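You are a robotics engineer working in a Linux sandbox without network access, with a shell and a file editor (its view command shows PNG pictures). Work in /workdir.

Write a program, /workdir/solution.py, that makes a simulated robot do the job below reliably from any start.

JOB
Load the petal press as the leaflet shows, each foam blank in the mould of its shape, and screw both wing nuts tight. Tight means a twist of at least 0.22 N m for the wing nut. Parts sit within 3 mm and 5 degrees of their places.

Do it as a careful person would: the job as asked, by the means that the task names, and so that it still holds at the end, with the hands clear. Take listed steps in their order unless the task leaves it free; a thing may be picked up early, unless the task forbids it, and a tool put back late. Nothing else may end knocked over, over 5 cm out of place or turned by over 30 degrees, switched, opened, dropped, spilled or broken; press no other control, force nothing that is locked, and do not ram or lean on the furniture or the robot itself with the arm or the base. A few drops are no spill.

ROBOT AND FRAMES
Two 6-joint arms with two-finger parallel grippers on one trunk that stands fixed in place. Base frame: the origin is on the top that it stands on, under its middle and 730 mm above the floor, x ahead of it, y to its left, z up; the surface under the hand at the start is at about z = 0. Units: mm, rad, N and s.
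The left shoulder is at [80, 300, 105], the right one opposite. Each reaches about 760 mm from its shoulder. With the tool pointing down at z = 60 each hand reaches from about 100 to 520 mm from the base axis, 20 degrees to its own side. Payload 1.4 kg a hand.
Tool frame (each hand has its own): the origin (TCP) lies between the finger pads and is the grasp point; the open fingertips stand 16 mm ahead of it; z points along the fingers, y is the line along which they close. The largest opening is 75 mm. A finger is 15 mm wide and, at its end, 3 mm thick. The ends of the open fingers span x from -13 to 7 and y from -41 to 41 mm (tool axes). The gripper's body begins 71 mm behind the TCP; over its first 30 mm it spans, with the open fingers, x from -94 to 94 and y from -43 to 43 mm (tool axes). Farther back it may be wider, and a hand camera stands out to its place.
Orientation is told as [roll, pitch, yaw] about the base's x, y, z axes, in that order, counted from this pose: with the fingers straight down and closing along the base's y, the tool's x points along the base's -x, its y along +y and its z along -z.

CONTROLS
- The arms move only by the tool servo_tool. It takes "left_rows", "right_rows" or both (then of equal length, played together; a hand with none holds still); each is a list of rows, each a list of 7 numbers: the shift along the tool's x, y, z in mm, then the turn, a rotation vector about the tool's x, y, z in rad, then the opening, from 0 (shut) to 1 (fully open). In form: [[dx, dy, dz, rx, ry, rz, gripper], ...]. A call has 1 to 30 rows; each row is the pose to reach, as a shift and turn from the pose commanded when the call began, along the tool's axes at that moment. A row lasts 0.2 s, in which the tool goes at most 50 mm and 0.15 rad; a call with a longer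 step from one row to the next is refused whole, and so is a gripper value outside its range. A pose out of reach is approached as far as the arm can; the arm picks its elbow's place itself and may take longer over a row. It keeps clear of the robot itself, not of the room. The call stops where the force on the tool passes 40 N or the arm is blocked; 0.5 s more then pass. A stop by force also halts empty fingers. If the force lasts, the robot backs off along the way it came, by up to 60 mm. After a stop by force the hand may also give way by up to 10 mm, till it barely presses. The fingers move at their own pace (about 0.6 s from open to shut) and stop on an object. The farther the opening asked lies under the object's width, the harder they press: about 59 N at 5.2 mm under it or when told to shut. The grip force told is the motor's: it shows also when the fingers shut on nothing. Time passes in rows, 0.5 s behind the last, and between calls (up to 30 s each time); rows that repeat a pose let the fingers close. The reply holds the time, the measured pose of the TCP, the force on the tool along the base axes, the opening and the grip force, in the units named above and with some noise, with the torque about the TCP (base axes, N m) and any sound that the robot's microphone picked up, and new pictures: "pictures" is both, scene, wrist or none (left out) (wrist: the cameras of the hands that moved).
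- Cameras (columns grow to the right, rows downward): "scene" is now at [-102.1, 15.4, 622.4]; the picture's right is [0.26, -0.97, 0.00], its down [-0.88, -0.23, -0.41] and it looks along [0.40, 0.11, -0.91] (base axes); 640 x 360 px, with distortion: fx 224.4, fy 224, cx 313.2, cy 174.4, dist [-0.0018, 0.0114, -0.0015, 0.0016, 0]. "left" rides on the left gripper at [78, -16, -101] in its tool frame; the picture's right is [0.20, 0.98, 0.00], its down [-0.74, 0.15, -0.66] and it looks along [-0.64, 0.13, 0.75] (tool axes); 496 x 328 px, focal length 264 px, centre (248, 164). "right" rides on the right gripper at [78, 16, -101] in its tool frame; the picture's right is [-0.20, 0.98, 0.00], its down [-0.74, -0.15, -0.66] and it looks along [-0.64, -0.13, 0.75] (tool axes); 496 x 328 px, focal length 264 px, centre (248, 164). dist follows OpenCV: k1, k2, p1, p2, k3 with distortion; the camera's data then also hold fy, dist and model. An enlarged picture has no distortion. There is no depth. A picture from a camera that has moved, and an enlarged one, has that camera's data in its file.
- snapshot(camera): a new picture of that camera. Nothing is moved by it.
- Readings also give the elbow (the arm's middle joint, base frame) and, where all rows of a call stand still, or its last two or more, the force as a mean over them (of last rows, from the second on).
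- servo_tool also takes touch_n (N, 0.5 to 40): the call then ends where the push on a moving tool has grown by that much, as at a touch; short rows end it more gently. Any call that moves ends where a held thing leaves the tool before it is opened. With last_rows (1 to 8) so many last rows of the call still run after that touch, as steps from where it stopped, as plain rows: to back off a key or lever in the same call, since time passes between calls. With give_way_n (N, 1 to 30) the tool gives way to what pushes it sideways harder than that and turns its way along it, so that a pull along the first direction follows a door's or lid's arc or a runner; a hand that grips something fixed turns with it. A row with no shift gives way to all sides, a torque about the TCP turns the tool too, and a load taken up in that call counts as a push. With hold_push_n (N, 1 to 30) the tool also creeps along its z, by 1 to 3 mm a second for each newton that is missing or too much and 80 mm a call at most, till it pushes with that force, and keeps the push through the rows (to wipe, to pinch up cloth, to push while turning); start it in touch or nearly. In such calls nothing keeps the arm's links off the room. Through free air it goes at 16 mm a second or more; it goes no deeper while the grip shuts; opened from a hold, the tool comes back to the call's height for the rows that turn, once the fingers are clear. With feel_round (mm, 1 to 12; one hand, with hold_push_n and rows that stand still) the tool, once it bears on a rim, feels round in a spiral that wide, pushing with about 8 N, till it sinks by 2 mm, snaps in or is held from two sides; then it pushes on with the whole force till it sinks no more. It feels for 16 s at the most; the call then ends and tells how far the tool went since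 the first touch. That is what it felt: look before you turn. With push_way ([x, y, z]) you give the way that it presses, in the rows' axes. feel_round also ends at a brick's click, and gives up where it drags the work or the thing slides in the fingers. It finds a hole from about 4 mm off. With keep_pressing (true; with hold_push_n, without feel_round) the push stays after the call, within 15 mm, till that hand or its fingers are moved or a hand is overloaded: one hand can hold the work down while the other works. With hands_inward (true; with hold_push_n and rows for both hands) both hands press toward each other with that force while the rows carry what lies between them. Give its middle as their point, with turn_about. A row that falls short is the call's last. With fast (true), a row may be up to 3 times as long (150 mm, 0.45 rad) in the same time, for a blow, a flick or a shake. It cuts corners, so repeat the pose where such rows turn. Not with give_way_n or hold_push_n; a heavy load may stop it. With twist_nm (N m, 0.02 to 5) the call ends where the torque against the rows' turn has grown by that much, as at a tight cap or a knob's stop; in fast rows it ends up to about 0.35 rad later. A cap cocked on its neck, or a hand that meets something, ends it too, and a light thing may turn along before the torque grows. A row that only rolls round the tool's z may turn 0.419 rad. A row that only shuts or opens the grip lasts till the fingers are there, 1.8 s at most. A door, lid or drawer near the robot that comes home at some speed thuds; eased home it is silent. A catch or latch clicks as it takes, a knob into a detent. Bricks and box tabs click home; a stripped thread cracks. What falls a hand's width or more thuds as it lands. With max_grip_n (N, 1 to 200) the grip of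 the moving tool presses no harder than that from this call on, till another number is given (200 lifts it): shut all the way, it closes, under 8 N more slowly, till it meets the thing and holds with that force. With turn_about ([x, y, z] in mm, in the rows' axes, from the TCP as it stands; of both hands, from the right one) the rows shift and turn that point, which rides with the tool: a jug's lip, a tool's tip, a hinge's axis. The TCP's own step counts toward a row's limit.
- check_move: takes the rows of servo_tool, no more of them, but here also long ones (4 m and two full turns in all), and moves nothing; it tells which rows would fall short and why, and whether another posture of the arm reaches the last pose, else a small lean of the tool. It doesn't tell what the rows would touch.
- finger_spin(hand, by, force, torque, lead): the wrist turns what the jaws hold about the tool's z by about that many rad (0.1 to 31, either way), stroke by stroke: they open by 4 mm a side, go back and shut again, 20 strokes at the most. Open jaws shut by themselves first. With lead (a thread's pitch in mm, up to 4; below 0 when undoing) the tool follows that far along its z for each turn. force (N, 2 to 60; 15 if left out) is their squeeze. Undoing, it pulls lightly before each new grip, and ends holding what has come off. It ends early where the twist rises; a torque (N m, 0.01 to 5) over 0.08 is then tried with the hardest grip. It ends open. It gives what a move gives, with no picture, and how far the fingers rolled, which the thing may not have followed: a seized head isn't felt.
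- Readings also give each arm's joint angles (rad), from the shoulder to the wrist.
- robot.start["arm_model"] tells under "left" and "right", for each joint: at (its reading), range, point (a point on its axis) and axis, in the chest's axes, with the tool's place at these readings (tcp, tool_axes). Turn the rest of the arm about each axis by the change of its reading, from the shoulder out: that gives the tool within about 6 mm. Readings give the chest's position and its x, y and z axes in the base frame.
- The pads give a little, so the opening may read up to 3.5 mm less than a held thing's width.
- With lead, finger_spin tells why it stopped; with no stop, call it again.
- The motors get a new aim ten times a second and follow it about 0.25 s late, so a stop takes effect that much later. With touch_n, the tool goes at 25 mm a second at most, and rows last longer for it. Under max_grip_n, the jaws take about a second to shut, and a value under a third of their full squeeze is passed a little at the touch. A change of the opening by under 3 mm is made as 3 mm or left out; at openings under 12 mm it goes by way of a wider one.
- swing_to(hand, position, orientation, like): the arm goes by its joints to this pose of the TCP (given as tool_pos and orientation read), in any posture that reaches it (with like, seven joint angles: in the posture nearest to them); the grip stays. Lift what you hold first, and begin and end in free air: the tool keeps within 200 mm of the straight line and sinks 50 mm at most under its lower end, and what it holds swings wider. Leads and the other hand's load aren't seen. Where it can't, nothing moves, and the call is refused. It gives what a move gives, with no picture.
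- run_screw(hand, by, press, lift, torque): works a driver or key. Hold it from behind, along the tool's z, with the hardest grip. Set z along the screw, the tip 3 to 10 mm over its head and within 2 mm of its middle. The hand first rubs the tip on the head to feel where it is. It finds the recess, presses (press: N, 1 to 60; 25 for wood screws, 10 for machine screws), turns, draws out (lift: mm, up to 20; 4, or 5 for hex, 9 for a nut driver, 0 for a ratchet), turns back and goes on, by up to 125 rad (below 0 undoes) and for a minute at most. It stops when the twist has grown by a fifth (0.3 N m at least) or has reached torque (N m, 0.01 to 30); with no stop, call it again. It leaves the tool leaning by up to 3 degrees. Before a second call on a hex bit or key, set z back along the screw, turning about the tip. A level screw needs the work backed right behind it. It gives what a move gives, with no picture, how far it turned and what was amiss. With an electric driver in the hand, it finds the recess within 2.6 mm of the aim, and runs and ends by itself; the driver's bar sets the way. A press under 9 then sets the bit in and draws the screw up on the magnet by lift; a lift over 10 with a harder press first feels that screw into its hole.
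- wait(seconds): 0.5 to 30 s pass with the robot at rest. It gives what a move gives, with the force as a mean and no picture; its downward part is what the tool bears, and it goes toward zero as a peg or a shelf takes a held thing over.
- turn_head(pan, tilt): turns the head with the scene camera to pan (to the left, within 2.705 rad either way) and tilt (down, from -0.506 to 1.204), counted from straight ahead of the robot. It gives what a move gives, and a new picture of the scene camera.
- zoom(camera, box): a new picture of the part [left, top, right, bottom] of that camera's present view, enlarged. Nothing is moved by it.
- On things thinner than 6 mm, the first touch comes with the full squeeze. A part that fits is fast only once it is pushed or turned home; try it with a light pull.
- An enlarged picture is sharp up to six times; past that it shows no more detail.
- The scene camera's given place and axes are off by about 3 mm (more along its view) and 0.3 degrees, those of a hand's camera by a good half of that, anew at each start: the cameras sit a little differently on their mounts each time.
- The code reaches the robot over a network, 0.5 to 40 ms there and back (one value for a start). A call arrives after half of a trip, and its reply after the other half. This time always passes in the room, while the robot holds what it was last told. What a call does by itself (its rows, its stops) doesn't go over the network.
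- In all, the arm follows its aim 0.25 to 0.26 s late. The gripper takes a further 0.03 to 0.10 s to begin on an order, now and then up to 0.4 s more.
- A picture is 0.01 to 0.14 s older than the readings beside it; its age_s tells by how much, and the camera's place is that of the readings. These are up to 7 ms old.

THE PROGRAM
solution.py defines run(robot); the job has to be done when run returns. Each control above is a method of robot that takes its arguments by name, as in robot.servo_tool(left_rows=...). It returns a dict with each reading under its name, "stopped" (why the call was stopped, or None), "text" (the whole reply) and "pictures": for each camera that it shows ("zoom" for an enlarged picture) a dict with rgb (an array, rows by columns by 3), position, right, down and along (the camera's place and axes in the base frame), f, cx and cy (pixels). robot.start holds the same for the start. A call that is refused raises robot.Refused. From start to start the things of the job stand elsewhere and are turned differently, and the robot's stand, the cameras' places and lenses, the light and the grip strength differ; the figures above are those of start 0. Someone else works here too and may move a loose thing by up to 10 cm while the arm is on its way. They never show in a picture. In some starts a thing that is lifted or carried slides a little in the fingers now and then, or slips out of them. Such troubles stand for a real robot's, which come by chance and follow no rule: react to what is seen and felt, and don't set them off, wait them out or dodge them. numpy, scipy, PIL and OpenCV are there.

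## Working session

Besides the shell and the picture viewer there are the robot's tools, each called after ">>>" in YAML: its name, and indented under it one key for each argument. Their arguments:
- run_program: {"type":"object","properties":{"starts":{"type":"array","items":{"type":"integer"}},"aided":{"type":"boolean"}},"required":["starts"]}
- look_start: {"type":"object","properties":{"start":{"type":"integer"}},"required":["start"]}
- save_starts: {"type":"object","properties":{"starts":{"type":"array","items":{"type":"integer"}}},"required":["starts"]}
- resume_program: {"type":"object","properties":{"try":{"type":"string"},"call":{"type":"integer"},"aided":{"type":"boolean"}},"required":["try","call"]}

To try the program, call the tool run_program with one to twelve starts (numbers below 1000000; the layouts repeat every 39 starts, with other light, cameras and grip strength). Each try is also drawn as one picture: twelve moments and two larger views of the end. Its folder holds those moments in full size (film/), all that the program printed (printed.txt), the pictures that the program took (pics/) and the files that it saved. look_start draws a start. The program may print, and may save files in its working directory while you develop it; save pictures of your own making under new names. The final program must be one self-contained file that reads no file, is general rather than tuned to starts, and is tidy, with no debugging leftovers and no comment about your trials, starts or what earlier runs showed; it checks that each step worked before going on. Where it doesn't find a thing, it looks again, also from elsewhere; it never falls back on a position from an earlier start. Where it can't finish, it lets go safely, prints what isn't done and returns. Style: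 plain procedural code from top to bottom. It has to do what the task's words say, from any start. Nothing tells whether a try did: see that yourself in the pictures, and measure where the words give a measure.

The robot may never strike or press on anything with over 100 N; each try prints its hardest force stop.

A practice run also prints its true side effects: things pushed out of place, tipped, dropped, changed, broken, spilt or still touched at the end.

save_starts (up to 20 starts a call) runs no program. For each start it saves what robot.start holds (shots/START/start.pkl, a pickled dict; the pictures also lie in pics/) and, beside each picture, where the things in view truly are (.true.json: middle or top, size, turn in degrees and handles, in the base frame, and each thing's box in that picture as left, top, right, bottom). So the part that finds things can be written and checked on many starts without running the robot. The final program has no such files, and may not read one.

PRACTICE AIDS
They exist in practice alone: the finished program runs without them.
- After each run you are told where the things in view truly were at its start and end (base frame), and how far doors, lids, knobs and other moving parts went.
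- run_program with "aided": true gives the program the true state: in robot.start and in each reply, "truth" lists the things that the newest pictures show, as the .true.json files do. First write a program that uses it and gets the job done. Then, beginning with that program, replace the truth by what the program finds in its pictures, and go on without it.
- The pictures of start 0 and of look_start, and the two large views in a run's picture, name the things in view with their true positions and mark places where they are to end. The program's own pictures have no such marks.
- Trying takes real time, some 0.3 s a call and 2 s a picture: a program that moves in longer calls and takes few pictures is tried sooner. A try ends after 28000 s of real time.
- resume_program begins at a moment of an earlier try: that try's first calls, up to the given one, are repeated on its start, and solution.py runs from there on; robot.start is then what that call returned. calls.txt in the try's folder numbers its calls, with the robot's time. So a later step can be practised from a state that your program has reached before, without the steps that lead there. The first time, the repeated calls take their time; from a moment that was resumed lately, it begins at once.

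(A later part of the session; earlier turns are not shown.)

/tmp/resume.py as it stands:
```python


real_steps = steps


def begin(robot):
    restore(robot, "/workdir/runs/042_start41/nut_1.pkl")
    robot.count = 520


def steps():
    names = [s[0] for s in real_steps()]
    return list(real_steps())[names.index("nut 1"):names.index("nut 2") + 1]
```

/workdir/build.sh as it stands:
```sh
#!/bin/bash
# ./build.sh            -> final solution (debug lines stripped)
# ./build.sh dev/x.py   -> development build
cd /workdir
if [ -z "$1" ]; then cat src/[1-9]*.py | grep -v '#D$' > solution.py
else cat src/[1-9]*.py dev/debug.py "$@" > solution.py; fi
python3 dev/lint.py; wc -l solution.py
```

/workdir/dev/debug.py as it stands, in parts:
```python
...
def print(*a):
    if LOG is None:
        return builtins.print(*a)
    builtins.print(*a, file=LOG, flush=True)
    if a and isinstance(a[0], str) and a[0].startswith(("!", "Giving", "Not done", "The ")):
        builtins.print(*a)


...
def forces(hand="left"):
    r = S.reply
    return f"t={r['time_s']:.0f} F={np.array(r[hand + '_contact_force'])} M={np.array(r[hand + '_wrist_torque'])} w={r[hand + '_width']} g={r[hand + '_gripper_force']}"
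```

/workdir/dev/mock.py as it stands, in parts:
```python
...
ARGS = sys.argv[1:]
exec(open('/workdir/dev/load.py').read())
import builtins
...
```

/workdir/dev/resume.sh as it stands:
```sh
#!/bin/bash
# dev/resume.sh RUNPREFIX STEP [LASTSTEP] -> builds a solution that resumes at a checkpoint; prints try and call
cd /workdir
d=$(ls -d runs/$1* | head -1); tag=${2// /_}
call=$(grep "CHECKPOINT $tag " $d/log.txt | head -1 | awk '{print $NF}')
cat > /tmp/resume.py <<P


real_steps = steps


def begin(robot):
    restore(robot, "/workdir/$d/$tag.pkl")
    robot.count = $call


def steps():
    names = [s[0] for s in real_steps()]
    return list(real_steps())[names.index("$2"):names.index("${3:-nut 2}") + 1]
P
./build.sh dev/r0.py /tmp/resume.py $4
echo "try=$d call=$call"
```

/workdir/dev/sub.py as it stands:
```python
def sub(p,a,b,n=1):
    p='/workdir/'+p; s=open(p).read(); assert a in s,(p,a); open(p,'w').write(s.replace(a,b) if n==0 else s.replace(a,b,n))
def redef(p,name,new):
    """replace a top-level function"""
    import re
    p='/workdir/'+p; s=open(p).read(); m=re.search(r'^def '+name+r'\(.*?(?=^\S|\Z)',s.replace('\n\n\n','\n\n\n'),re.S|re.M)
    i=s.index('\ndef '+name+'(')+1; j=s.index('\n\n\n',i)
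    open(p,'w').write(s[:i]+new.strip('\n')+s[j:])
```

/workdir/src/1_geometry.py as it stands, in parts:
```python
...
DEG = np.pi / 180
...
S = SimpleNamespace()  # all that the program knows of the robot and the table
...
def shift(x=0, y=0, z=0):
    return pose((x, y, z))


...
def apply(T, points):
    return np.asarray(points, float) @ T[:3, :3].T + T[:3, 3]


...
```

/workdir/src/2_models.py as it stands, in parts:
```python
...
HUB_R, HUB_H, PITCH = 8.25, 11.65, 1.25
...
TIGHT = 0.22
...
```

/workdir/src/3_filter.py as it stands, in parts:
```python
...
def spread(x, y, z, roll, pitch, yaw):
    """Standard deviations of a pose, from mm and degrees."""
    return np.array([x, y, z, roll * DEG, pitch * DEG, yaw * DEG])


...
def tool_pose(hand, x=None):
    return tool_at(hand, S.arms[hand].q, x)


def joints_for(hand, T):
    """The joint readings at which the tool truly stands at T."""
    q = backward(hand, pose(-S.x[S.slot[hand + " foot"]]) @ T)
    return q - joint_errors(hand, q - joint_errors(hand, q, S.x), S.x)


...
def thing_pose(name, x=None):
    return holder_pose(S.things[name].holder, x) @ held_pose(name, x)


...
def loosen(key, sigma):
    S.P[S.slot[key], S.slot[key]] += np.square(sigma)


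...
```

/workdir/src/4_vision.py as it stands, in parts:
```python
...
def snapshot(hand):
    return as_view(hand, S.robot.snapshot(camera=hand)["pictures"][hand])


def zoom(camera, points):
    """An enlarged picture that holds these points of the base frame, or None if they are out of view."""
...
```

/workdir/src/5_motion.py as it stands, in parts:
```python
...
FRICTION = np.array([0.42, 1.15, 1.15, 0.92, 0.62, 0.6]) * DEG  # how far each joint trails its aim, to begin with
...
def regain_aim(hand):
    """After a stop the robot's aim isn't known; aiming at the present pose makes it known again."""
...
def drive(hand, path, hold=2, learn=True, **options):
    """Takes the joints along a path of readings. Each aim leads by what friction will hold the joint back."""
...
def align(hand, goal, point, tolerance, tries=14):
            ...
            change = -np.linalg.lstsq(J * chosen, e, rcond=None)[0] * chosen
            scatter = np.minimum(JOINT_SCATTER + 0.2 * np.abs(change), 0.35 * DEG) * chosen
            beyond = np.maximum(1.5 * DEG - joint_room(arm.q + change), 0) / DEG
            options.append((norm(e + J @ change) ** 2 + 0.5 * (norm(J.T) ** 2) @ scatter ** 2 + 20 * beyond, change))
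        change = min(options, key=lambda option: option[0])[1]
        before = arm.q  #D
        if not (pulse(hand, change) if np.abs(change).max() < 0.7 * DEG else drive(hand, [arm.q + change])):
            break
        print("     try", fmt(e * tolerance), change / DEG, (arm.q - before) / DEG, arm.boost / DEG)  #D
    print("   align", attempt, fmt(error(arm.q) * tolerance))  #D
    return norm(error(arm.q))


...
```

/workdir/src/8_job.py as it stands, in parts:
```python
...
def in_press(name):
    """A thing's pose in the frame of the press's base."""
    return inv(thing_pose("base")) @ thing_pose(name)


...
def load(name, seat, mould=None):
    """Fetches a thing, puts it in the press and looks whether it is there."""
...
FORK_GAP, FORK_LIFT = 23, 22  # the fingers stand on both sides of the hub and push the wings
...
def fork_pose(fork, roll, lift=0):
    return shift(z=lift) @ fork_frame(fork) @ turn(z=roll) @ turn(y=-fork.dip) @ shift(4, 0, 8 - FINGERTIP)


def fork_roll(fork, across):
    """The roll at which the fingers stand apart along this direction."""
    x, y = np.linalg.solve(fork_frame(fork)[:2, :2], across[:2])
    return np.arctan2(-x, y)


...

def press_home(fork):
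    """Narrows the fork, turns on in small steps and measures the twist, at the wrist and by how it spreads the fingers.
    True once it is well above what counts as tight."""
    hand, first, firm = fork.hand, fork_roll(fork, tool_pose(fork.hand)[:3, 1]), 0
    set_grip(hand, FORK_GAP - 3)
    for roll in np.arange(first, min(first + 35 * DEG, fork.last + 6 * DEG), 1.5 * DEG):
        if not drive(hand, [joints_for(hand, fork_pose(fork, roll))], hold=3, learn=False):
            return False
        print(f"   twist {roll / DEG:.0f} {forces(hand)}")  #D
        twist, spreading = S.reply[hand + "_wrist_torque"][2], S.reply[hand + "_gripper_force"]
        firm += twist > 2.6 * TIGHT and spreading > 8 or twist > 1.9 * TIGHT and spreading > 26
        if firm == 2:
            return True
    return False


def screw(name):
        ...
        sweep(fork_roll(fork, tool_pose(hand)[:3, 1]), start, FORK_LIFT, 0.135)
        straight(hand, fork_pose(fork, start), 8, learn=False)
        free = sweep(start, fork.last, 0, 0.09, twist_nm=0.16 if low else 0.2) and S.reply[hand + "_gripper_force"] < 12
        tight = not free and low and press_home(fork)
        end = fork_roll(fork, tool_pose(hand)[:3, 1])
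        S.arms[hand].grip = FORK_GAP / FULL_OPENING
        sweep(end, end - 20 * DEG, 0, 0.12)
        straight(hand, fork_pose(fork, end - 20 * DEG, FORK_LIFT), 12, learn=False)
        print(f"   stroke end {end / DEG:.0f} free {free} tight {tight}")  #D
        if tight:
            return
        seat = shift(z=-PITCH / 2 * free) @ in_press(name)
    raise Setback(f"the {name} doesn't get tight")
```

View /workdir/pics/a.png

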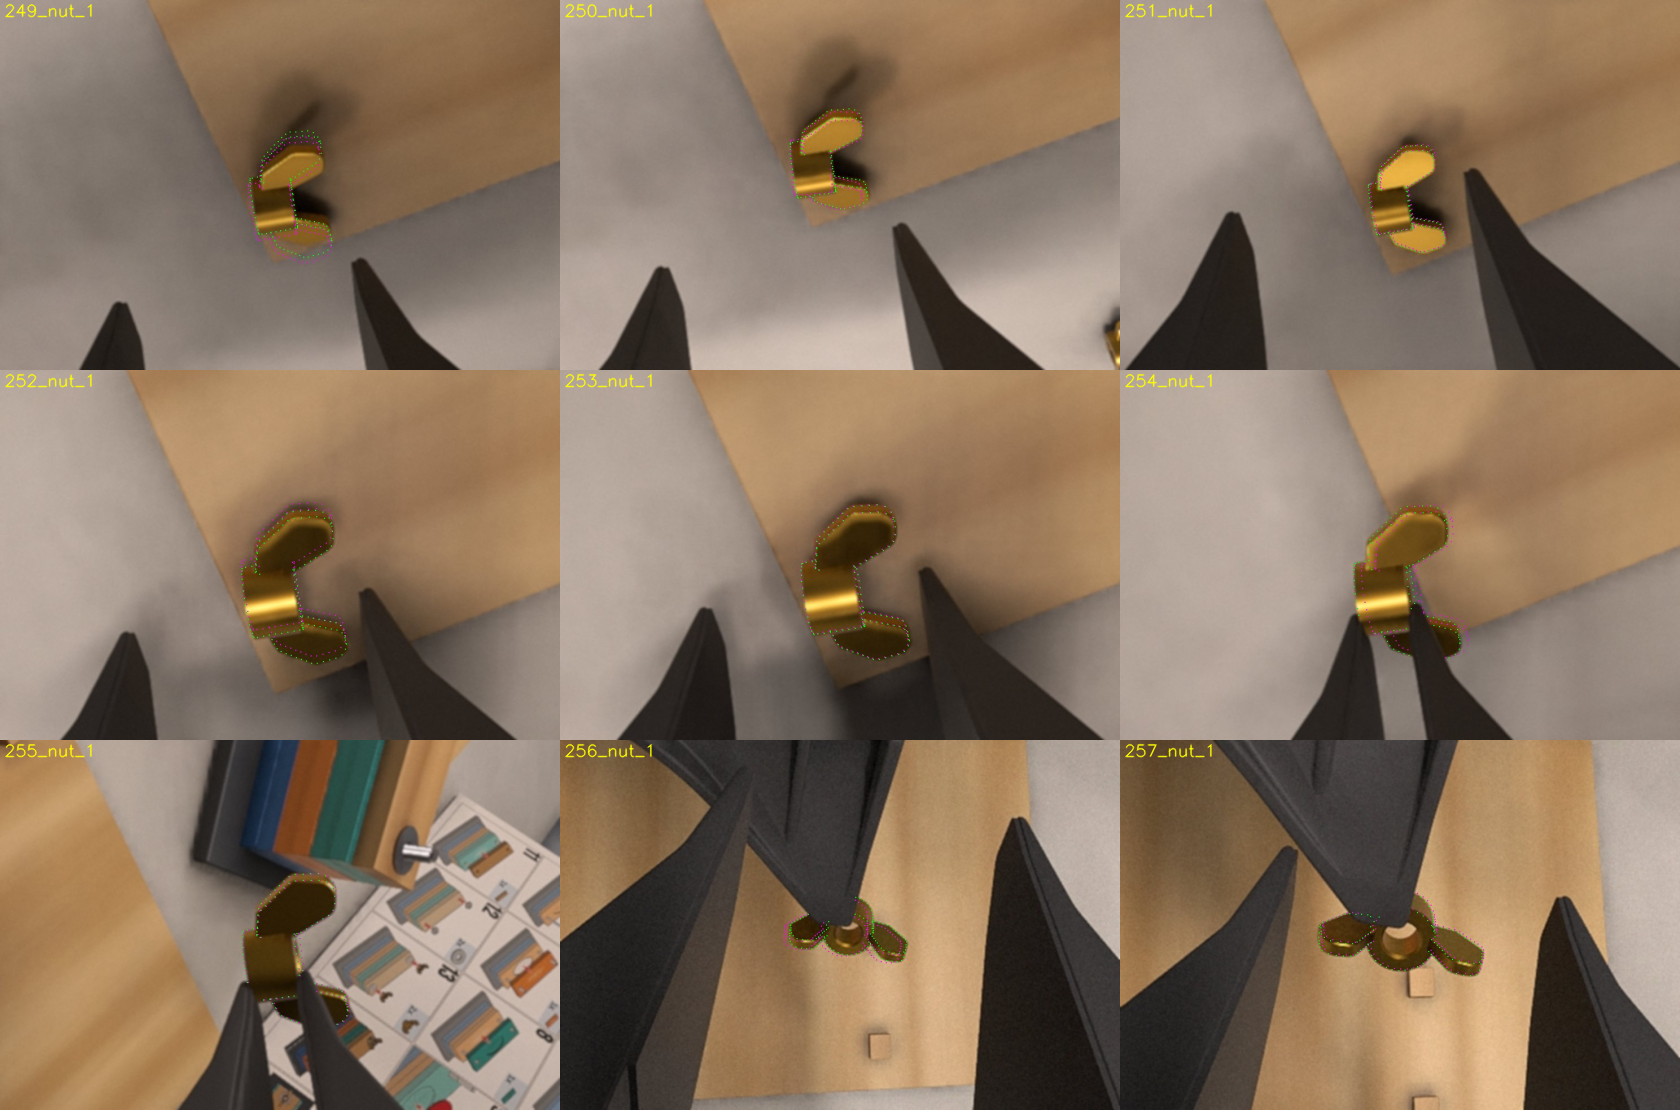

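```bash
cd /workdir && grep twist runs/043_start43/log.txt | sed -E 's/t=[0-9]+ F=\[[^]]*\] M=\[ *[-0-9.]+ +[-0-9.]+ +([-0-9.]+) *\]/M=\1/' | awk 'NR<=44' | cut -c1-90; grep -E 'twist|stroke end' runs/044_start41/log.txt | sed -n '/tight True/,$p' | grep -v 'free True'| sed -E 's/t=[0-9]+ F=\[[^]]*\] M=\[ *[-0-9.]+ +[-0-9.]+ +([-0-9.]+) *\]/M=\1/' | head -30;  grep -E 'twist|stroke end' runs/044_start41/log.txt | grep -B22 -m1 'tight True' | sed -E 's/t=[0-9]+ F=\[[^]]*\] M=\[ *[-0-9.]+ +[-0-9.]+ +([-0-9.]+) *\]/M=\1/'
```

```text
   twist 71 is 69.3 M=0.33 w=25.4 g=20.0 j6 0.51 nut 143.0 [147.0]
   twist 73 is 70.5 M=0.41 w=25.4 g=20.5 j6 0.38 nut 143.0 [147.0]
   twist 75 is 72.1 M=0.46 w=25.6 g=21.5 j6 0.30 nut 143.0 [147.0]
   twist 77 is 74.4 M=0.44 w=25.9 g=22.6 j6 0.21 nut 143.0 [147.0]
   twist 79 is 76.2 M=0.51 w=26.0 g=27.7 j6 0.36 nut 143.0 [147.0]
   twist 81 is 77.7 M=0.57 w=26.1 g=28.4 j6 0.40 nut 143.0 [147.0]
   twist 83 is 79.9 M=0.56 w=26.3 g=29.4 j6 0.34 nut 143.0 [147.0]
   twist 85 is 81.9 M=0.52 w=26.4 g=30.3 j6 0.32 nut 143.0 [147.0]
   twist 87 is 83.7 M=0.54 w=26.5 g=31.1 j6 0.31 nut 143.0 [147.0]
   twist 89 is 86.2 M=0.56 w=26.7 g=32.1 j6 0.32 nut 143.0 [147.0]
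   twist 91 is 88.1 M=0.54 w=26.8 g=33.0 j6 0.47 nut 143.0 [147.0]
   twist 93 is 90.7 M=0.5 w=26.9 g=33.1 j6 0.25 nut 143.0 [147.0]
   twist 95 is 92.6 M=0.49 w=26.9 g=33.5 j6 0.40 nut 143.0 [147.0]
   twist 97 is 95.7 M=0.29 w=26.7 g=31.9 j6 0.10 nut 143.0 [147.0]
   twist 99 is 97.4 M=0.4 w=26.7 g=31.8 j6 0.15 nut 143.0 [147.0]
   twist 101 is 99.2 M=0.39 w=26.7 g=32.3 j6 0.32 nut 143.0 [147.0]
   twist 103 is 103.3 M=0.11 w=23.9 g=0.0 j6 -0.14 nut 143.0 [147.0]
   twist 105 is 104.5 M=0.18 w=24.1 g=0.7 j6 0.07 nut 143.0 [147.0]
   twist 107 is 107.0 M=0.15 w=24.1 g=0.0 j6 -0.05 nut 143.0 [147.0]
   twist -44 is -44.3 M=0.23 w=23.8 g=0.1 j6 0.42 nut 143.0 [147.0]
   twist -42 is -43.1 M=0.25 w=23.7 g=0.0 j6 0.38 nut 143.0 [147.0]
   twist -40 is -41.2 M=0.25 w=23.7 g=0.1 j6 0.37 nut 143.0 [147.0]
   twist -38 is -38.5 M=0.11 w=23.7 g=0.0 j6 0.18 nut 143.0 [147.0]
   twist -36 is -36.8 M=0.17 w=23.7 g=0.1 j6 0.21 nut 143.0 [147.0]
   twist -34 is -34.5 M=0.18 w=23.8 g=0.1 j6 0.09 nut 143.0 [147.0]
   twist -32 is -32.2 M=0.08 w=23.7 g=0.1 j6 0.14 nut 143.0 [147.0]
   twist -30 is -30.2 M=0.07 w=23.7 g=0.0 j6 0.16 nut 143.0 [147.0]
   twist -28 is -28.1 M=0.07 w=23.7 g=0.0 j6 0.14 nut 143.0 [147.0]
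   twist -26 is -25.8 M=0.06 w=23.7 g=0.0 j6 0.14 nut 143.0 [147.0]
   twist -24 is -24.5 M=0.12 w=23.7 g=0.0 j6 0.15 nut 143.0 [147.0]
   twist -22 is -21.8 M=0.12 w=23.8 g=0.1 j6 0.14 nut 143.0 [147.0]
   twist -20 is -20.3 M=0.08 w=23.7 g=0.0 j6 0.16 nut 143.0 [147.0]
   twist -18 is -18.1 M=0.11 w=23.7 g=0.0 j6 0.21 nut 143.0 [147.0]
   twist -16 is -16.0 M=0.07 w=23.7 g=0.0 j6 0.11 nut 143.0 [147.0]
   twist -14 is -14.4 M=0.12 w=23.7 g=0.1 j6 0.22 nut 143.0 [147.0]
   twist -12 is -12.3 M=0.1 w=23.7 g=0.0 j6 0.25 nut 143.0 [147.0]
   twist -10 is -10.0 M=0.09 w=23.7 g=0.1 j6 0.21 nut 143.0 [147.0]
   twist -8 is -8.4 M=0.11 w=23.5 g=0.0 j6 0.33 nut 143.0 [147.0]
   twist -6 is -6.2 M=0.05 w=23.7 g=0.1 j6 0.18 nut 143.0 [147.0]
   twist -4 is -4.7 M=0.07 w=23.5 g=0.1 j6 0.28 nut 143.0 [147.0]
   twist -2 is -2.2 M=0.07 w=23.7 g=0.2 j6 0.24 nut 143.0 [147.0]
   twist 0 is -0.5 M=0.09 w=23.5 g=0.0 j6 0.28 nut 143.0 [147.0]
   twist 2 is 1.8 M=0.1 w=23.7 g=0.1 j6 0.26 nut 143.0 [147.0]
   twist 4 is 3.2 M=0.09 w=23.5 g=0.0 j6 0.32 nut 143.0 [147.0]
   stroke end -7 free False tight True
   twist 80 M=0.12 w=21.1 g=6.1
   twist 81 M=0.26 w=21.4 g=7.2
   twist 83 M=0.32 w=21.8 g=7.8
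   twist 84 M=0.4 w=21.8 g=9.6
   twist 86 M=0.44 w=21.8 g=15.3
   twist 87 M=0.48 w=21.8 g=14.9
   twist 89 M=0.51 w=21.8 g=15.0
   twist 90 M=0.47 w=21.8 g=14.7
   twist 92 M=0.48 w=21.8 g=15.2
   twist 93 M=0.47 w=21.8 g=14.7
   twist 95 M=0.52 w=21.8 g=15.2
   twist 96 M=0.68 w=21.8 g=15.5
   twist 98 M=0.9 w=22.4 g=17.1
   stroke end 93 free False tight True
   stroke end -24 free False tight False
   stroke end 113 free True tight False
   stroke end 113 free True tight False
   stroke end 113 free True tight False
   stroke end 113 free True tight False
   stroke end 113 free True tight False
   stroke end 113 free True tight False
   stroke end 113 free True tight False
   stroke end 113 free True tight False
   stroke end 113 free True tight False
   stroke end 113 free True tight False
   stroke end 113 free True tight False
   stroke end 113 free True tight False
   stroke end 113 free True tight False
   stroke end 113 free True tight False
   twist -12 M=0.1 w=23.1 g=23.0
   twist -10 M=0.26 w=23.1 g=22.7
   twist -9 M=0.46 w=23.1 g=22.7
   twist -7 M=0.51 w=23.1 g=24.1
   twist -6 M=0.56 w=23.5 g=25.1
   twist -4 M=0.58 w=23.8 g=26.5
   twist -3 M=0.62 w=23.8 g=26.8
   stroke end -7 free False tight True
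```

View /workdir/runs/044_start41/film.png

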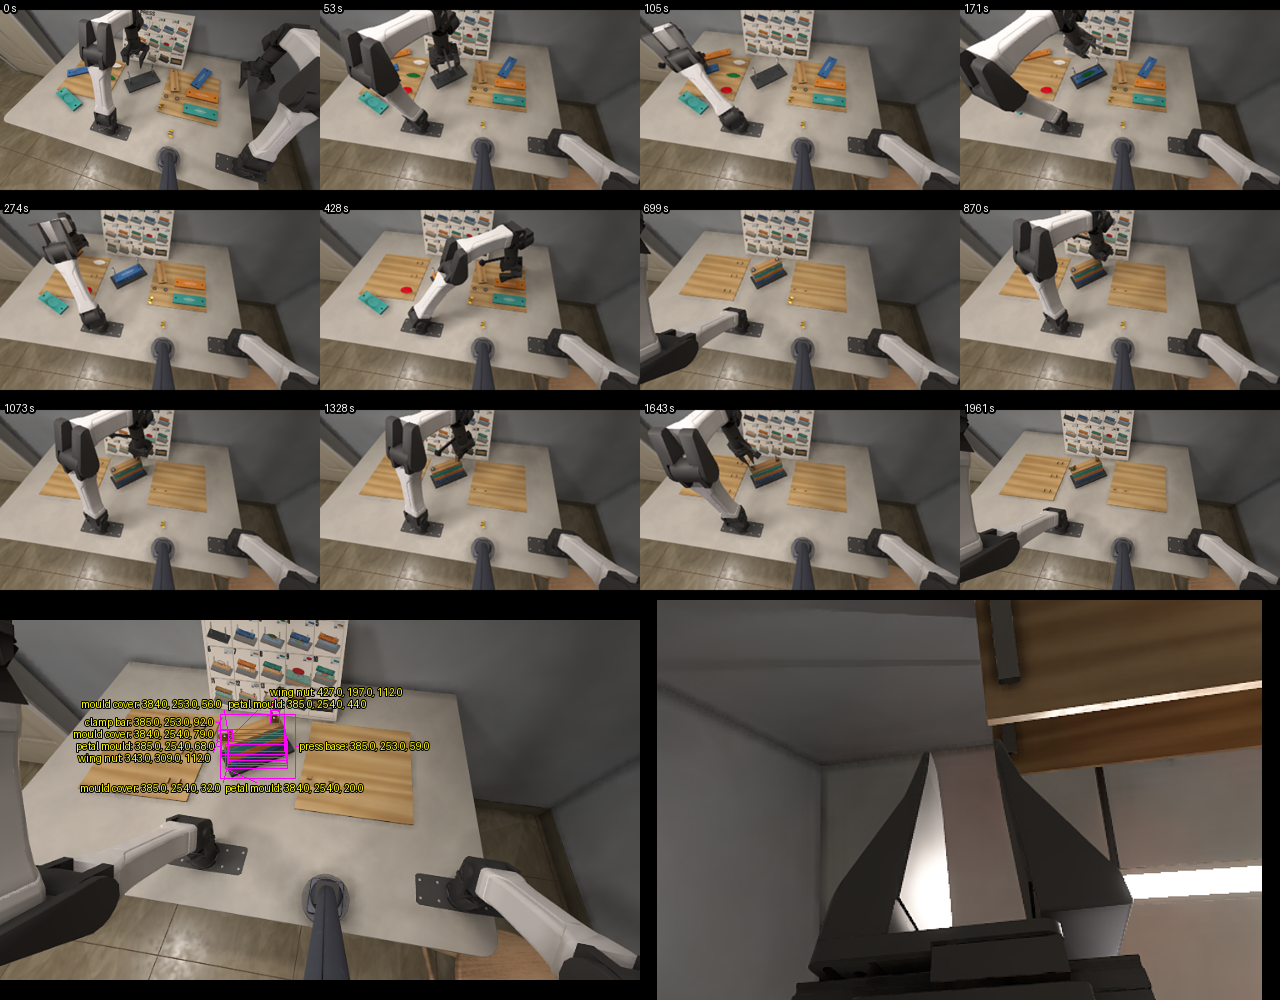

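```bash
cd /workdir && cat > /tmp/ed4.py <<'E'
import sys; sys.path.insert(0,'/workdir/dev')
from sub import sub, redef
sub('src/5_motion.py','(arm.q - before) / DEG, arm.boost / DEG)  #D','(arm.q - before) / DEG, forces(hand), arm.q / DEG)  #D')
redef('src/8_job.py','press_home','''
def press_home(fork):
    """Narrows the fork, turns on in small steps and measures the twist. True once that is well above what counts as
    tight; the readings hold friction and noise, so the fewer of them there are, the higher they have to be."""
    hand, first, twists = fork.hand, fork_roll(fork, tool_pose(fork.hand)[:3, 1]), []
    set_grip(hand, FORK_GAP - 3)
    for roll in np.arange(first, min(first + 35 * DEG, fork.last + 6 * DEG), 1.5 * DEG):
        if not drive(hand, [joints_for(hand, fork_pose(fork, roll))], hold=3, learn=False):
            return False
        print(f"   twist {roll / DEG:.0f} {forces(hand)}")  #D
        twists.append(S.reply[hand + "_wrist_torque"][2])
        if any(np.mean(twists[-count:]) > TIGHT + 0.12 + 0.45 / count for count in range(2, len(twists) + 1)):
            return True
    return False
''')
sub('src/8_job.py','''        seat = shift(z=-PITCH / 2 * free) @ in_press(name)
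''','''        seat = shift(z=-PITCH / 2 * free) @ in_press(name)
''')
sub('src/8_job.py','''        print(f"   stroke end''','''        loosen("base", spread(0.5, 0.5, 0, 0, 0, 0.4) * (1 if free else 6))
        print(f"   stroke end''')
E
python3 /tmp/ed4.py; cat > dev/e23.py <<'E'


real_set_grip = set_grip


def set_grip(hand, opening, rows=2, **options):
    if opening == 0:
        T = tool_pose(hand)
        print("   tips", apply(T, [(0, -23, 16), (0, 23, 16)]), "axes", T[:3, 0], T[:3, 2], "nut", apply(thing_pose("nut 1"), (0, 0, 6)), "lag", S.arms[hand].lag[-1] / DEG, S.arms[hand].lag[1] / DEG)
        r = S.robot.snapshot(camera="scene")
        cv2.imwrite("scene.png", r["pictures"]["scene"]["rgb"][..., ::-1])
        v = zoom("scene", apply(T, np.array([(-150, -150, -200), (150, 150, 30), (150, -150, 0), (-150, 150, 0)])))
        cv2.imwrite("scene_zoom.png", v.rgb[..., ::-1])
        raise KeyError
    return real_set_grip(hand, opening, rows, **options)
E
dev/resume.sh 042_start41 "nut 1" "nut 1" dev/e23.py
```

```text
2128 solution.py
try=runs/042_start41 call=520
```

>>> resume_program:
  try: "runs/042_start41"
  call: 520
  aided: true

```text
start 41: the program ran to its end; ended at 726 s after 25 calls; force stops 0; side effects: none; picture: runs/045_start41/film.png
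truly, at the start (base frame, mm): press base middle [385.0, 252.0, 59.0], turned -48.0 degrees; petal mould middle [354.0, 649.0, 12.0], turned -55.0 degrees; leaf blank middle [351.0, 458.0, 16.0], turned -89.0 degrees; mould cover middle [506.0, -91.0, 12.0], turned 158.0 degrees; petal mould middle [502.0, 634.0, 12.0], turned -60.0 degrees; lily blank middle [456.0, 460.0, 16.0], turned -89.0 degrees; mould cover middle [375.0, -107.0, 12.0], turned -90.0 degrees; petal mould middle [149.0, 598.0, 10.0], turned 67.0 degrees; mould cover middle [270.0, -107.0, 12.0], turned -90.0 degrees; clamp bar middle [440.0, 67.0, 13.0], turned 16.0 degrees; washer middle [315.0, 85.0, 15.0], turned 90.0 degrees; washer middle [315.0, 23.0, 15.0], turned 90.0 degrees; wing nut middle [118.0, 12.0, 9.0], turned 3.0 degrees; wing nut middle [242.0, 94.0, 15.0], turned -13.0 degrees; leaflet middle [643.0, 245.0, 133.0], turned -90.0 degrees; parts board middle [375.0, -45.0, 7.0], turned -90.0 degrees
truly, at the end (base frame, mm): press base middle [385.0, 252.0, 59.0], turned -48.0 degrees; petal mould middle [384.0, 252.0, 20.0], turned -48.0 degrees; mould cover middle [385.0, 253.0, 32.0], turned 132.0 degrees; petal mould middle [385.0, 252.0, 44.0], turned 132.0 degrees; mould cover middle [384.0, 252.0, 56.0], turned -48.0 degrees; petal mould middle [385.0, 253.0, 68.0], turned -48.0 degrees; mould cover middle [384.0, 252.0, 80.0], turned -48.0 degrees; clamp bar middle [384.0, 252.0, 93.0], turned -48.0 degrees; washer middle [431.0, 200.0, 101.0], turned -78.0 degrees; washer middle [338.0, 304.0, 101.0], turned -55.0 degrees; wing nut middle [118.0, 12.0, 9.0], turned 3.0 degrees; wing nut middle [239.0, 94.0, 14.0], turned -13.0 degrees; parts board middle [376.0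, -45.0, 7.0], turned -90.0 degrees; leaflet middle [643.0, 245.0, 133.0], turned -90.0 degrees
! setback: the nut 1 isn't where it was
! CRASH (2127, 'set_grip') KeyError()
```

```bash
cd /workdir && grep -E 'try|align|tips|fit#' runs/045_start41/log.txt | cut -c1-260
```

```text
   fit#249 right nut 1: q=0.39 n=136 chi=0.0 d=[-1.6  -0.85  0.35 -0.22  0.09  0.33]
   fit#250 right nut 1: q=0.74 n=132 chi=1.2 d=[-2.48  1.55  0.55 -4.22  2.32 -0.52]
   fit#251 right nut 1: q=0.74 n=136 chi=0.5 d=[ 0.59 -0.45 -0.65  0.18 -0.1   0.17]
   fit#252 right nut 1: q=0.58 n=135 chi=5.7 d=[ 1.72  0.88  0.18 -0.06  0.06 -0.04]
   fit#253 right nut 1: q=0.61 n=136 chi=0.8 d=[ 0.79 -0.22 -0.32 -0.06 -0.05  0.08]
     try [-1.27  4.63  5.83  0.61  0.19  0.17] [-0.   -0.    1.66 -1.01 -0.72 -0.  ] [ 0.12 -0.11  1.04 -1.05 -0.41  0.05] t=716 F=[1.1 3.  1.2] M=[-0.04  0.08  0.02] w=46.2 g=0.2 [ 79.83  38.01  79.81  59.55 -18.49 -86.64]
     try [-0.73  3.67  2.68  0.64 -0.23  0.19] [-0.    0.    0.75 -0.   -0.4  -0.18] [ 0.19  0.01  0.14  0.1  -0.37 -0.15] t=718 F=[-0.3  2.3  1.4] M=[ 0.05  0.04 -0.03] w=46.2 g=0.0 [ 80.02  38.02  79.95  59.65 -18.87 -86.79]
     try [-1.22  3.16  2.68  0.33 -0.56  0.49] [-0.   -0.    0.87 -0.46 -0.58  0.42] [ 0.12 -0.01  0.02 -0.24 -0.16  0.41] t=719 F=[0.2 2.5 1.1] M=[-0.09  0.09  0.06] w=46.2 g=0.1 [ 80.14  38.    79.97  59.41 -19.03 -86.38]
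     try [-1.59  3.91  2.94  0.62 -0.77  0.26] [-0.    0.    1.   -0.38 -0.73 -0.  ] [ 0.13  0.06 -0.04 -0.07 -0.41  0.08] t=720 F=[0.7 3.1 0.7] M=[-0.05  0.09  0.05] w=46.2 g=0.1 [ 80.27  38.07  79.93  59.33 -19.44 -86.3 ]
     try [-1.38  4.46  3.5   0.64 -1.19  0.32] [-0.   -0.    1.11 -0.37 -0.67 -0.  ] [ 0.27  0.02  0.6  -0.41 -0.56  0.01] t=721 F=[ 0.6 -0.2  0.5] M=[-0.04  0.08  0.02] w=46.2 g=0.1 [ 80.54  38.09  80.54  58.92 -20.   -86.28]
   align 4 [-2.03  3.59  1.88  0.36 -1.71  0.58]
     try [-2.03  3.59 -0.62  0.36 -1.71  0.58] [-0.3  -0.   -0.    0.63 -0.14  0.22] [ 0.01 -0.07 -1.13  1.4  -0.11  0.23] t=722 F=[-1.  -3.4 -1.5] M=[-0.04 -0.08  0.01] w=46.2 g=0.1 [ 80.55  38.02  79.41  60.32 -20.11 -86.05]
     try [-1.77  3.88  4.61  0.27 -1.81  0.37] [-1.22  0.   -0.    0.48  2.48 -0.77] [-0.51 -0.04 -0.81  1.48  3.87 -0.51] t=723 F=[-1.6 -4.1 -0.9] M=[ 0.06 -0.05 -0.05] w=46.2 g=0.1 [ 80.04  37.97  78.6   61.8  -16.24 -86.56]
     try [-10.41   3.38   1.9    0.13   1.98   0.52] [-0.    0.    1.88 -2.02 -3.75  0.49] [ 0.33  0.08  0.92 -1.67 -3.09  0.75] t=724 F=[0.2 3.7 0.5] M=[-0.02  0.08  0.05] w=46.2 g=0.0 [ 80.37  38.05  79.52  60.13 -19.33 -85.81]
     try [-2.71  3.54  2.72  0.47 -1.05 -0.04] [-0.98  0.   -0.    0.51  1.5  -0.96] [-0.66 -0.02 -0.48  1.19  2.58 -0.81] t=725 F=[-0.8 -3.5 -1.9] M=[ 0.04 -0.07 -0.05] w=46.2 g=0.0 [ 79.71  38.03  79.04  61.32 -16.75 -86.62]
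     try [-6.8   1.96  0.61  0.03  1.48  0.26] [-0.   -0.    1.1  -1.23 -2.46  0.28] [ 0.35  0.05  0.28 -1.23 -1.99  0.34] t=726 F=[0.9 2.5 0.9] M=[-0.06  0.03  0.04] w=46.2 g=0.0 [ 80.06  38.08  79.32  60.09 -18.74 -86.28]
   align 4 [-1.99  4.41  2.38  0.63 -0.48  0.12]
   tips [[242.7  124.53  17.88]
```

View /workdir/runs/045_start41/scene_zoom.png

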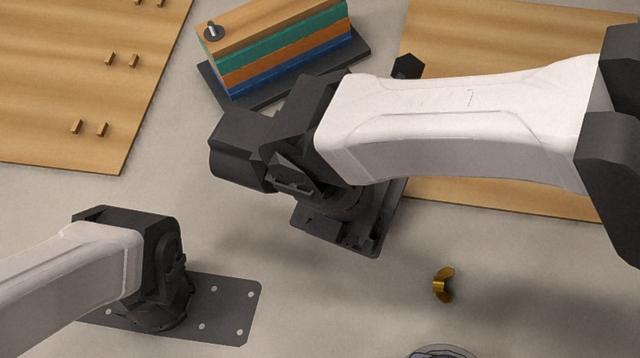

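```bash
cd /workdir && cat > /tmp/lag.py <<'E'
import pickle,sys,glob,numpy as np
np.set_printoptions(precision=2,suppress=True,linewidth=200)
for r in sys.argv[1:]:
  for tag in ('blue_mould','orange_cover','bar','nut_1','nut_2'):
    for f in glob.glob(f'runs/{r}/{tag}.pkl'):
        st,_=pickle.load(open(f,'rb'))
        for h in ('left','right'):
            a=st['arms'][h]; print(r,tag,h,'mid',np.degrees(a.lag[1]+a.lag[-1])/2,'half',np.degrees(a.lag[1]-a.lag[-1])/2)
E
python3 /tmp/lag.py 042_start41 042_start43; grep -c . runs/042_start41/calls.txt; grep -n swing runs/042_start41/calls.txt | cut -c1-120 | head -12; head -5 runs/042_start41/calls.txt | cut -c1-250
```

```text
042_start41 blue_mould left mid [-0.05  0.07 -0.2   0.1  -0.11  0.02] half [0.36 0.73 1.04 0.81 0.89 0.56]
042_start41 blue_mould right mid [-0.11 -0.09 -0.19  0.16  0.05  0.04] half [0.26 1.43 0.99 0.97 0.63 0.7 ]
042_start41 orange_cover left mid [-0.08 -0.02 -0.22 -0.1  -0.08 -0.13] half [0.25 1.   0.94 0.82 0.75 0.45]
042_start41 orange_cover right mid [-0.81 -0.17 -0.21 -0.09 -0.21 -0.33] half [0.45 1.47 1.26 0.9  1.23 0.62]
042_start41 bar left mid [ 0.08 -0.45 -0.28 -0.12 -0.14 -0.11] half [0.22 1.08 0.84 0.92 0.77 0.39]
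042_start41 bar right mid [-0.81 -0.17 -0.21 -0.09 -0.21 -0.33] half [0.45 1.47 1.26 0.9  1.23 0.62]
042_start41 nut_1 left mid [ 0.04 -0.27 -0.36 -0.05 -0.    0.12] half [0.32 1.14 0.68 0.55 0.67 0.47]
042_start41 nut_1 right mid [-0.81 -0.17 -0.21 -0.09 -0.21 -0.33] half [0.45 1.47 1.26 0.9  1.23 0.62]
042_start43 blue_mould left mid [-0.05 -0.03 -0.16 -0.15  0.05 -0.11] half [0.34 0.55 0.86 0.7  0.71 0.48]
042_start43 blue_mould right mid [-0.09 -0.05 -0.11 -0.11  0.03  0.03] half [0.32 0.98 0.92 0.85 0.69 0.53]
042_start43 orange_cover left mid [-0.04 -0.12 -0.04 -0.17  0.03 -0.05] half [0.36 0.98 1.02 0.78 0.52 0.5 ]
042_start43 orange_cover right mid [-0.21  0.17 -0.07  0.12 -0.37 -0.22] half [0.1  1.67 1.56 1.25 1.15 0.33]
042_start43 bar left mid [-0.02 -0.22 -0.27 -0.06 -0.01 -0.08] half [0.25 0.7  0.96 0.89 0.47 0.42]
042_start43 bar right mid [-0.21  0.17 -0.07  0.12 -0.37 -0.22] half [0.1  1.67 1.56 1.25 1.15 0.33]
042_start43 nut_1 left mid [-0.03  0.02 -0.16 -0.05  0.01  0.02] half [0.14 0.97 0.95 0.67 0.51 0.45]
042_start43 nut_1 right mid [-0.21  0.17 -0.07  0.12 -0.37 -0.22] half [0.1  1.67 1.56 1.25 1.15 0.33]
042_start43 nut_2 left mid [ 0.   -0.08 -0.12 -0.01 -0.22  0.06] half [0.28 1.03 1.14 0.92 0.61 0.5 ]
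042_start43 nut_2 right mid [-0.58  0.05 -0.21  0.05 -0.18 -0.56] half [0.51 0.59 1.06 1.07 1.34 0.94]
597
97:97 144.0 s swing_to
261:261 373.9 s swing_to
279:279 396.6 s swing_to
295:295 413.1 s swing_to
381:381 515.2 s swing_to
1 1.1 s turn_head
2 5.5 s servo_tool
3 9.8 s servo_tool
4 9.8 s zoom
5 9.8 s zoom
```

```bash
cd /workdir && cat >> dev/e23.py <<'E'


real_take = take


def take(hand, name, grasp):
    regain_aim(hand)
    S.arms[hand].lag = {-1: -FRICTION, 1: FRICTION.copy()}
    real_take(hand, name, grasp)
E
dev/resume.sh 042_start41 "nut 1" "nut 1" dev/e23.py; grep -n -E "STOPPED|SHORT|STEP|way " runs/042_start41/log.txt | cut -c1-140 | head -40
```

```text
2137 solution.py
try=runs/042_start41 call=520
96:STEP blue mould
98:   way left [ 40.    0.  -17.5   0.    0.    0. ]
148:STEP leaf
150:   way left [  4.41  -0.   -14.03  -0.   -16.    -0.  ]
157:   STOPPED stopped in row 2 (left hand): the held thing left the tool; the commanded pose is now the measured one
196:STEP blue cover
198:   way right [ 43.33   0.   -18.4   -0.   -12.    -0.  ]
225:   way left [ 40.    0.  -17.5   0.    0.    0. ]
271:STEP orange mould
291:   way left [ 79.18   0.   -18.05  -0.   -35.    -0.  ]
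354:STEP lily
356:   way left [  0.  -0. -13.   0.   0.   0.]
365:   STOPPED stopped in row 2 (left hand): the held thing left the tool; the commanded pose is now the measured one
435:STEP orange cover
437:   way left [ 33.33   0.   -18.4   -0.   -12.    -0.  ]
485:STEP teal mould
487:   way left [ 43.33   0.   -18.4   -0.   -12.    -0.  ]
545:STEP tulip
547:   way left [  0.  -0. -13.   0.   0.   0.]
554:   STOPPED stopped in row 2 (left hand): the held thing left the tool; the commanded pose is now the measured one
594:STEP teal cover
596:   way left [ 43.33   0.   -18.4   -0.   -12.    -0.  ]
641:STEP bar
643:   way left [ 40.    0.  -17.5   0.    0.    0. ]
693:STEP washer 1
695:   way left [ -2.23  -0.   -12.84   0.     8.     0.  ]
752:STEP washer 2
754:   way left [  0.  -0. -13.   0.   0.   0.]
794:STEP nut 1
796:   way right [ 11.5    0.    -6.5  -69.28 -69.28  69.28]
809:   way right [ 11.5    0.    -6.5  -69.28 -69.28  69.28]
```

>>> resume_program:
  try: "runs/042_start41"
  call: 520
  aided: true

```text
start 41: the program ran to its end; ended at 719 s after 19 calls; force stops 0; side effects: none; picture: runs/046_start41/film.png
truly, at the start (base frame, mm): press base middle [385.0, 252.0, 59.0], turned -48.0 degrees; petal mould middle [354.0, 649.0, 12.0], turned -55.0 degrees; leaf blank middle [351.0, 458.0, 16.0], turned -89.0 degrees; mould cover middle [506.0, -91.0, 12.0], turned 158.0 degrees; petal mould middle [502.0, 634.0, 12.0], turned -60.0 degrees; lily blank middle [456.0, 460.0, 16.0], turned -89.0 degrees; mould cover middle [375.0, -107.0, 12.0], turned -90.0 degrees; petal mould middle [149.0, 598.0, 10.0], turned 67.0 degrees; mould cover middle [270.0, -107.0, 12.0], turned -90.0 degrees; clamp bar middle [440.0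, 67.0, 13.0], turned 16.0 degrees; washer middle [315.0, 85.0, 15.0], turned 90.0 degrees; washer middle [315.0, 23.0, 15.0], turned 90.0 degrees; wing nut middle [118.0, 12.0, 9.0], turned 3.0 degrees; wing nut middle [242.0, 94.0, 15.0], turned -13.0 degrees; leaflet middle [643.0, 245.0, 133.0], turned -90.0 degrees; parts board middle [375.0, -45.0, 7.0], turned -90.0 degrees
truly, at the end (base frame, mm): press base middle [385.0, 252.0, 59.0], turned -48.0 degrees; petal mould middle [384.0, 252.0, 20.0], turned -48.0 degrees; mould cover middle [385.0, 253.0, 32.0], turned 132.0 degrees; petal mould middle [385.0, 252.0, 44.0], turned 132.0 degrees; mould cover middle [384.0, 252.0, 56.0], turned -48.0 degrees; petal mould middle [385.0, 253.0, 68.0], turned -48.0 degrees; mould cover middle [384.0, 252.0, 80.0], turned -48.0 degrees; clamp bar middle [384.0, 252.0, 93.0], turned -48.0 degrees; washer middle [431.0, 200.0, 101.0], turned -78.0 degrees; washer middle [338.0, 304.0, 101.0], turned -55.0 degrees; wing nut middle [118.0, 12.0, 9.0], turned 3.0 degrees; wing nut middle [239.0, 94.0, 14.0], turned -13.0 degrees; parts board middle [376.0, -45.0, 7.0], turned -90.0 degrees; leaflet middle [643.0, 245.0, 133.0], turned -90.0 degrees
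! setback: the nut 1 isn't where it was
! CRASH (2127, 'set_grip') KeyError()
```

```bash
cd /workdir && grep -A3 -E 'try|align|tips' runs/046_start41/log.txt | cut -c1-260
```

```text
     try [ 0.21 -0.03  2.62  0.36  0.04 -0.23] [-0.    0.    0.58 -0.66  0.07 -0.4 ] [-0.12 -0.06  0.19 -0.36  0.22 -0.17] t=717 F=[1.  3.7 0.6] M=[-0.02  0.01 -0.03] w=46.2 g=0.1 [ 79.44  37.71  80.42  59.51 -17.95 -86.67]
     try [ 0.11  0.6   1.91  0.54  0.12 -0.12] [-0.35 -0.   -0.   -0.    0.95 -0.  ] [-0.47  0.1  -0.13  0.12  1.1   0.03] t=718 F=[-0.9 -0.7 -1. ] M=[ 0.03 -0.04 -0.03] w=46.2 g=0.0 [ 78.97  37.8   80.29  59.64 -16.86 -86.64]
   align 2 [-0.76  0.35  0.01  0.7   1.2  -0.45]
   tips [[243.94 120.56  12.7 ]
 [233.07  75.87  11.82]] axes [ 0.93 -0.23  0.29] [ 0.29 -0.05 -0.96] nut [238.29  98.57  15.57] lag [-0.41 -1.15 -0.98 -0.45 -0.87 -0.62] [0.37 1.14 0.56 0.79 0.59 0.68]
Traceback (most recent call last):
  File "solution.py", line 2096, in run
```

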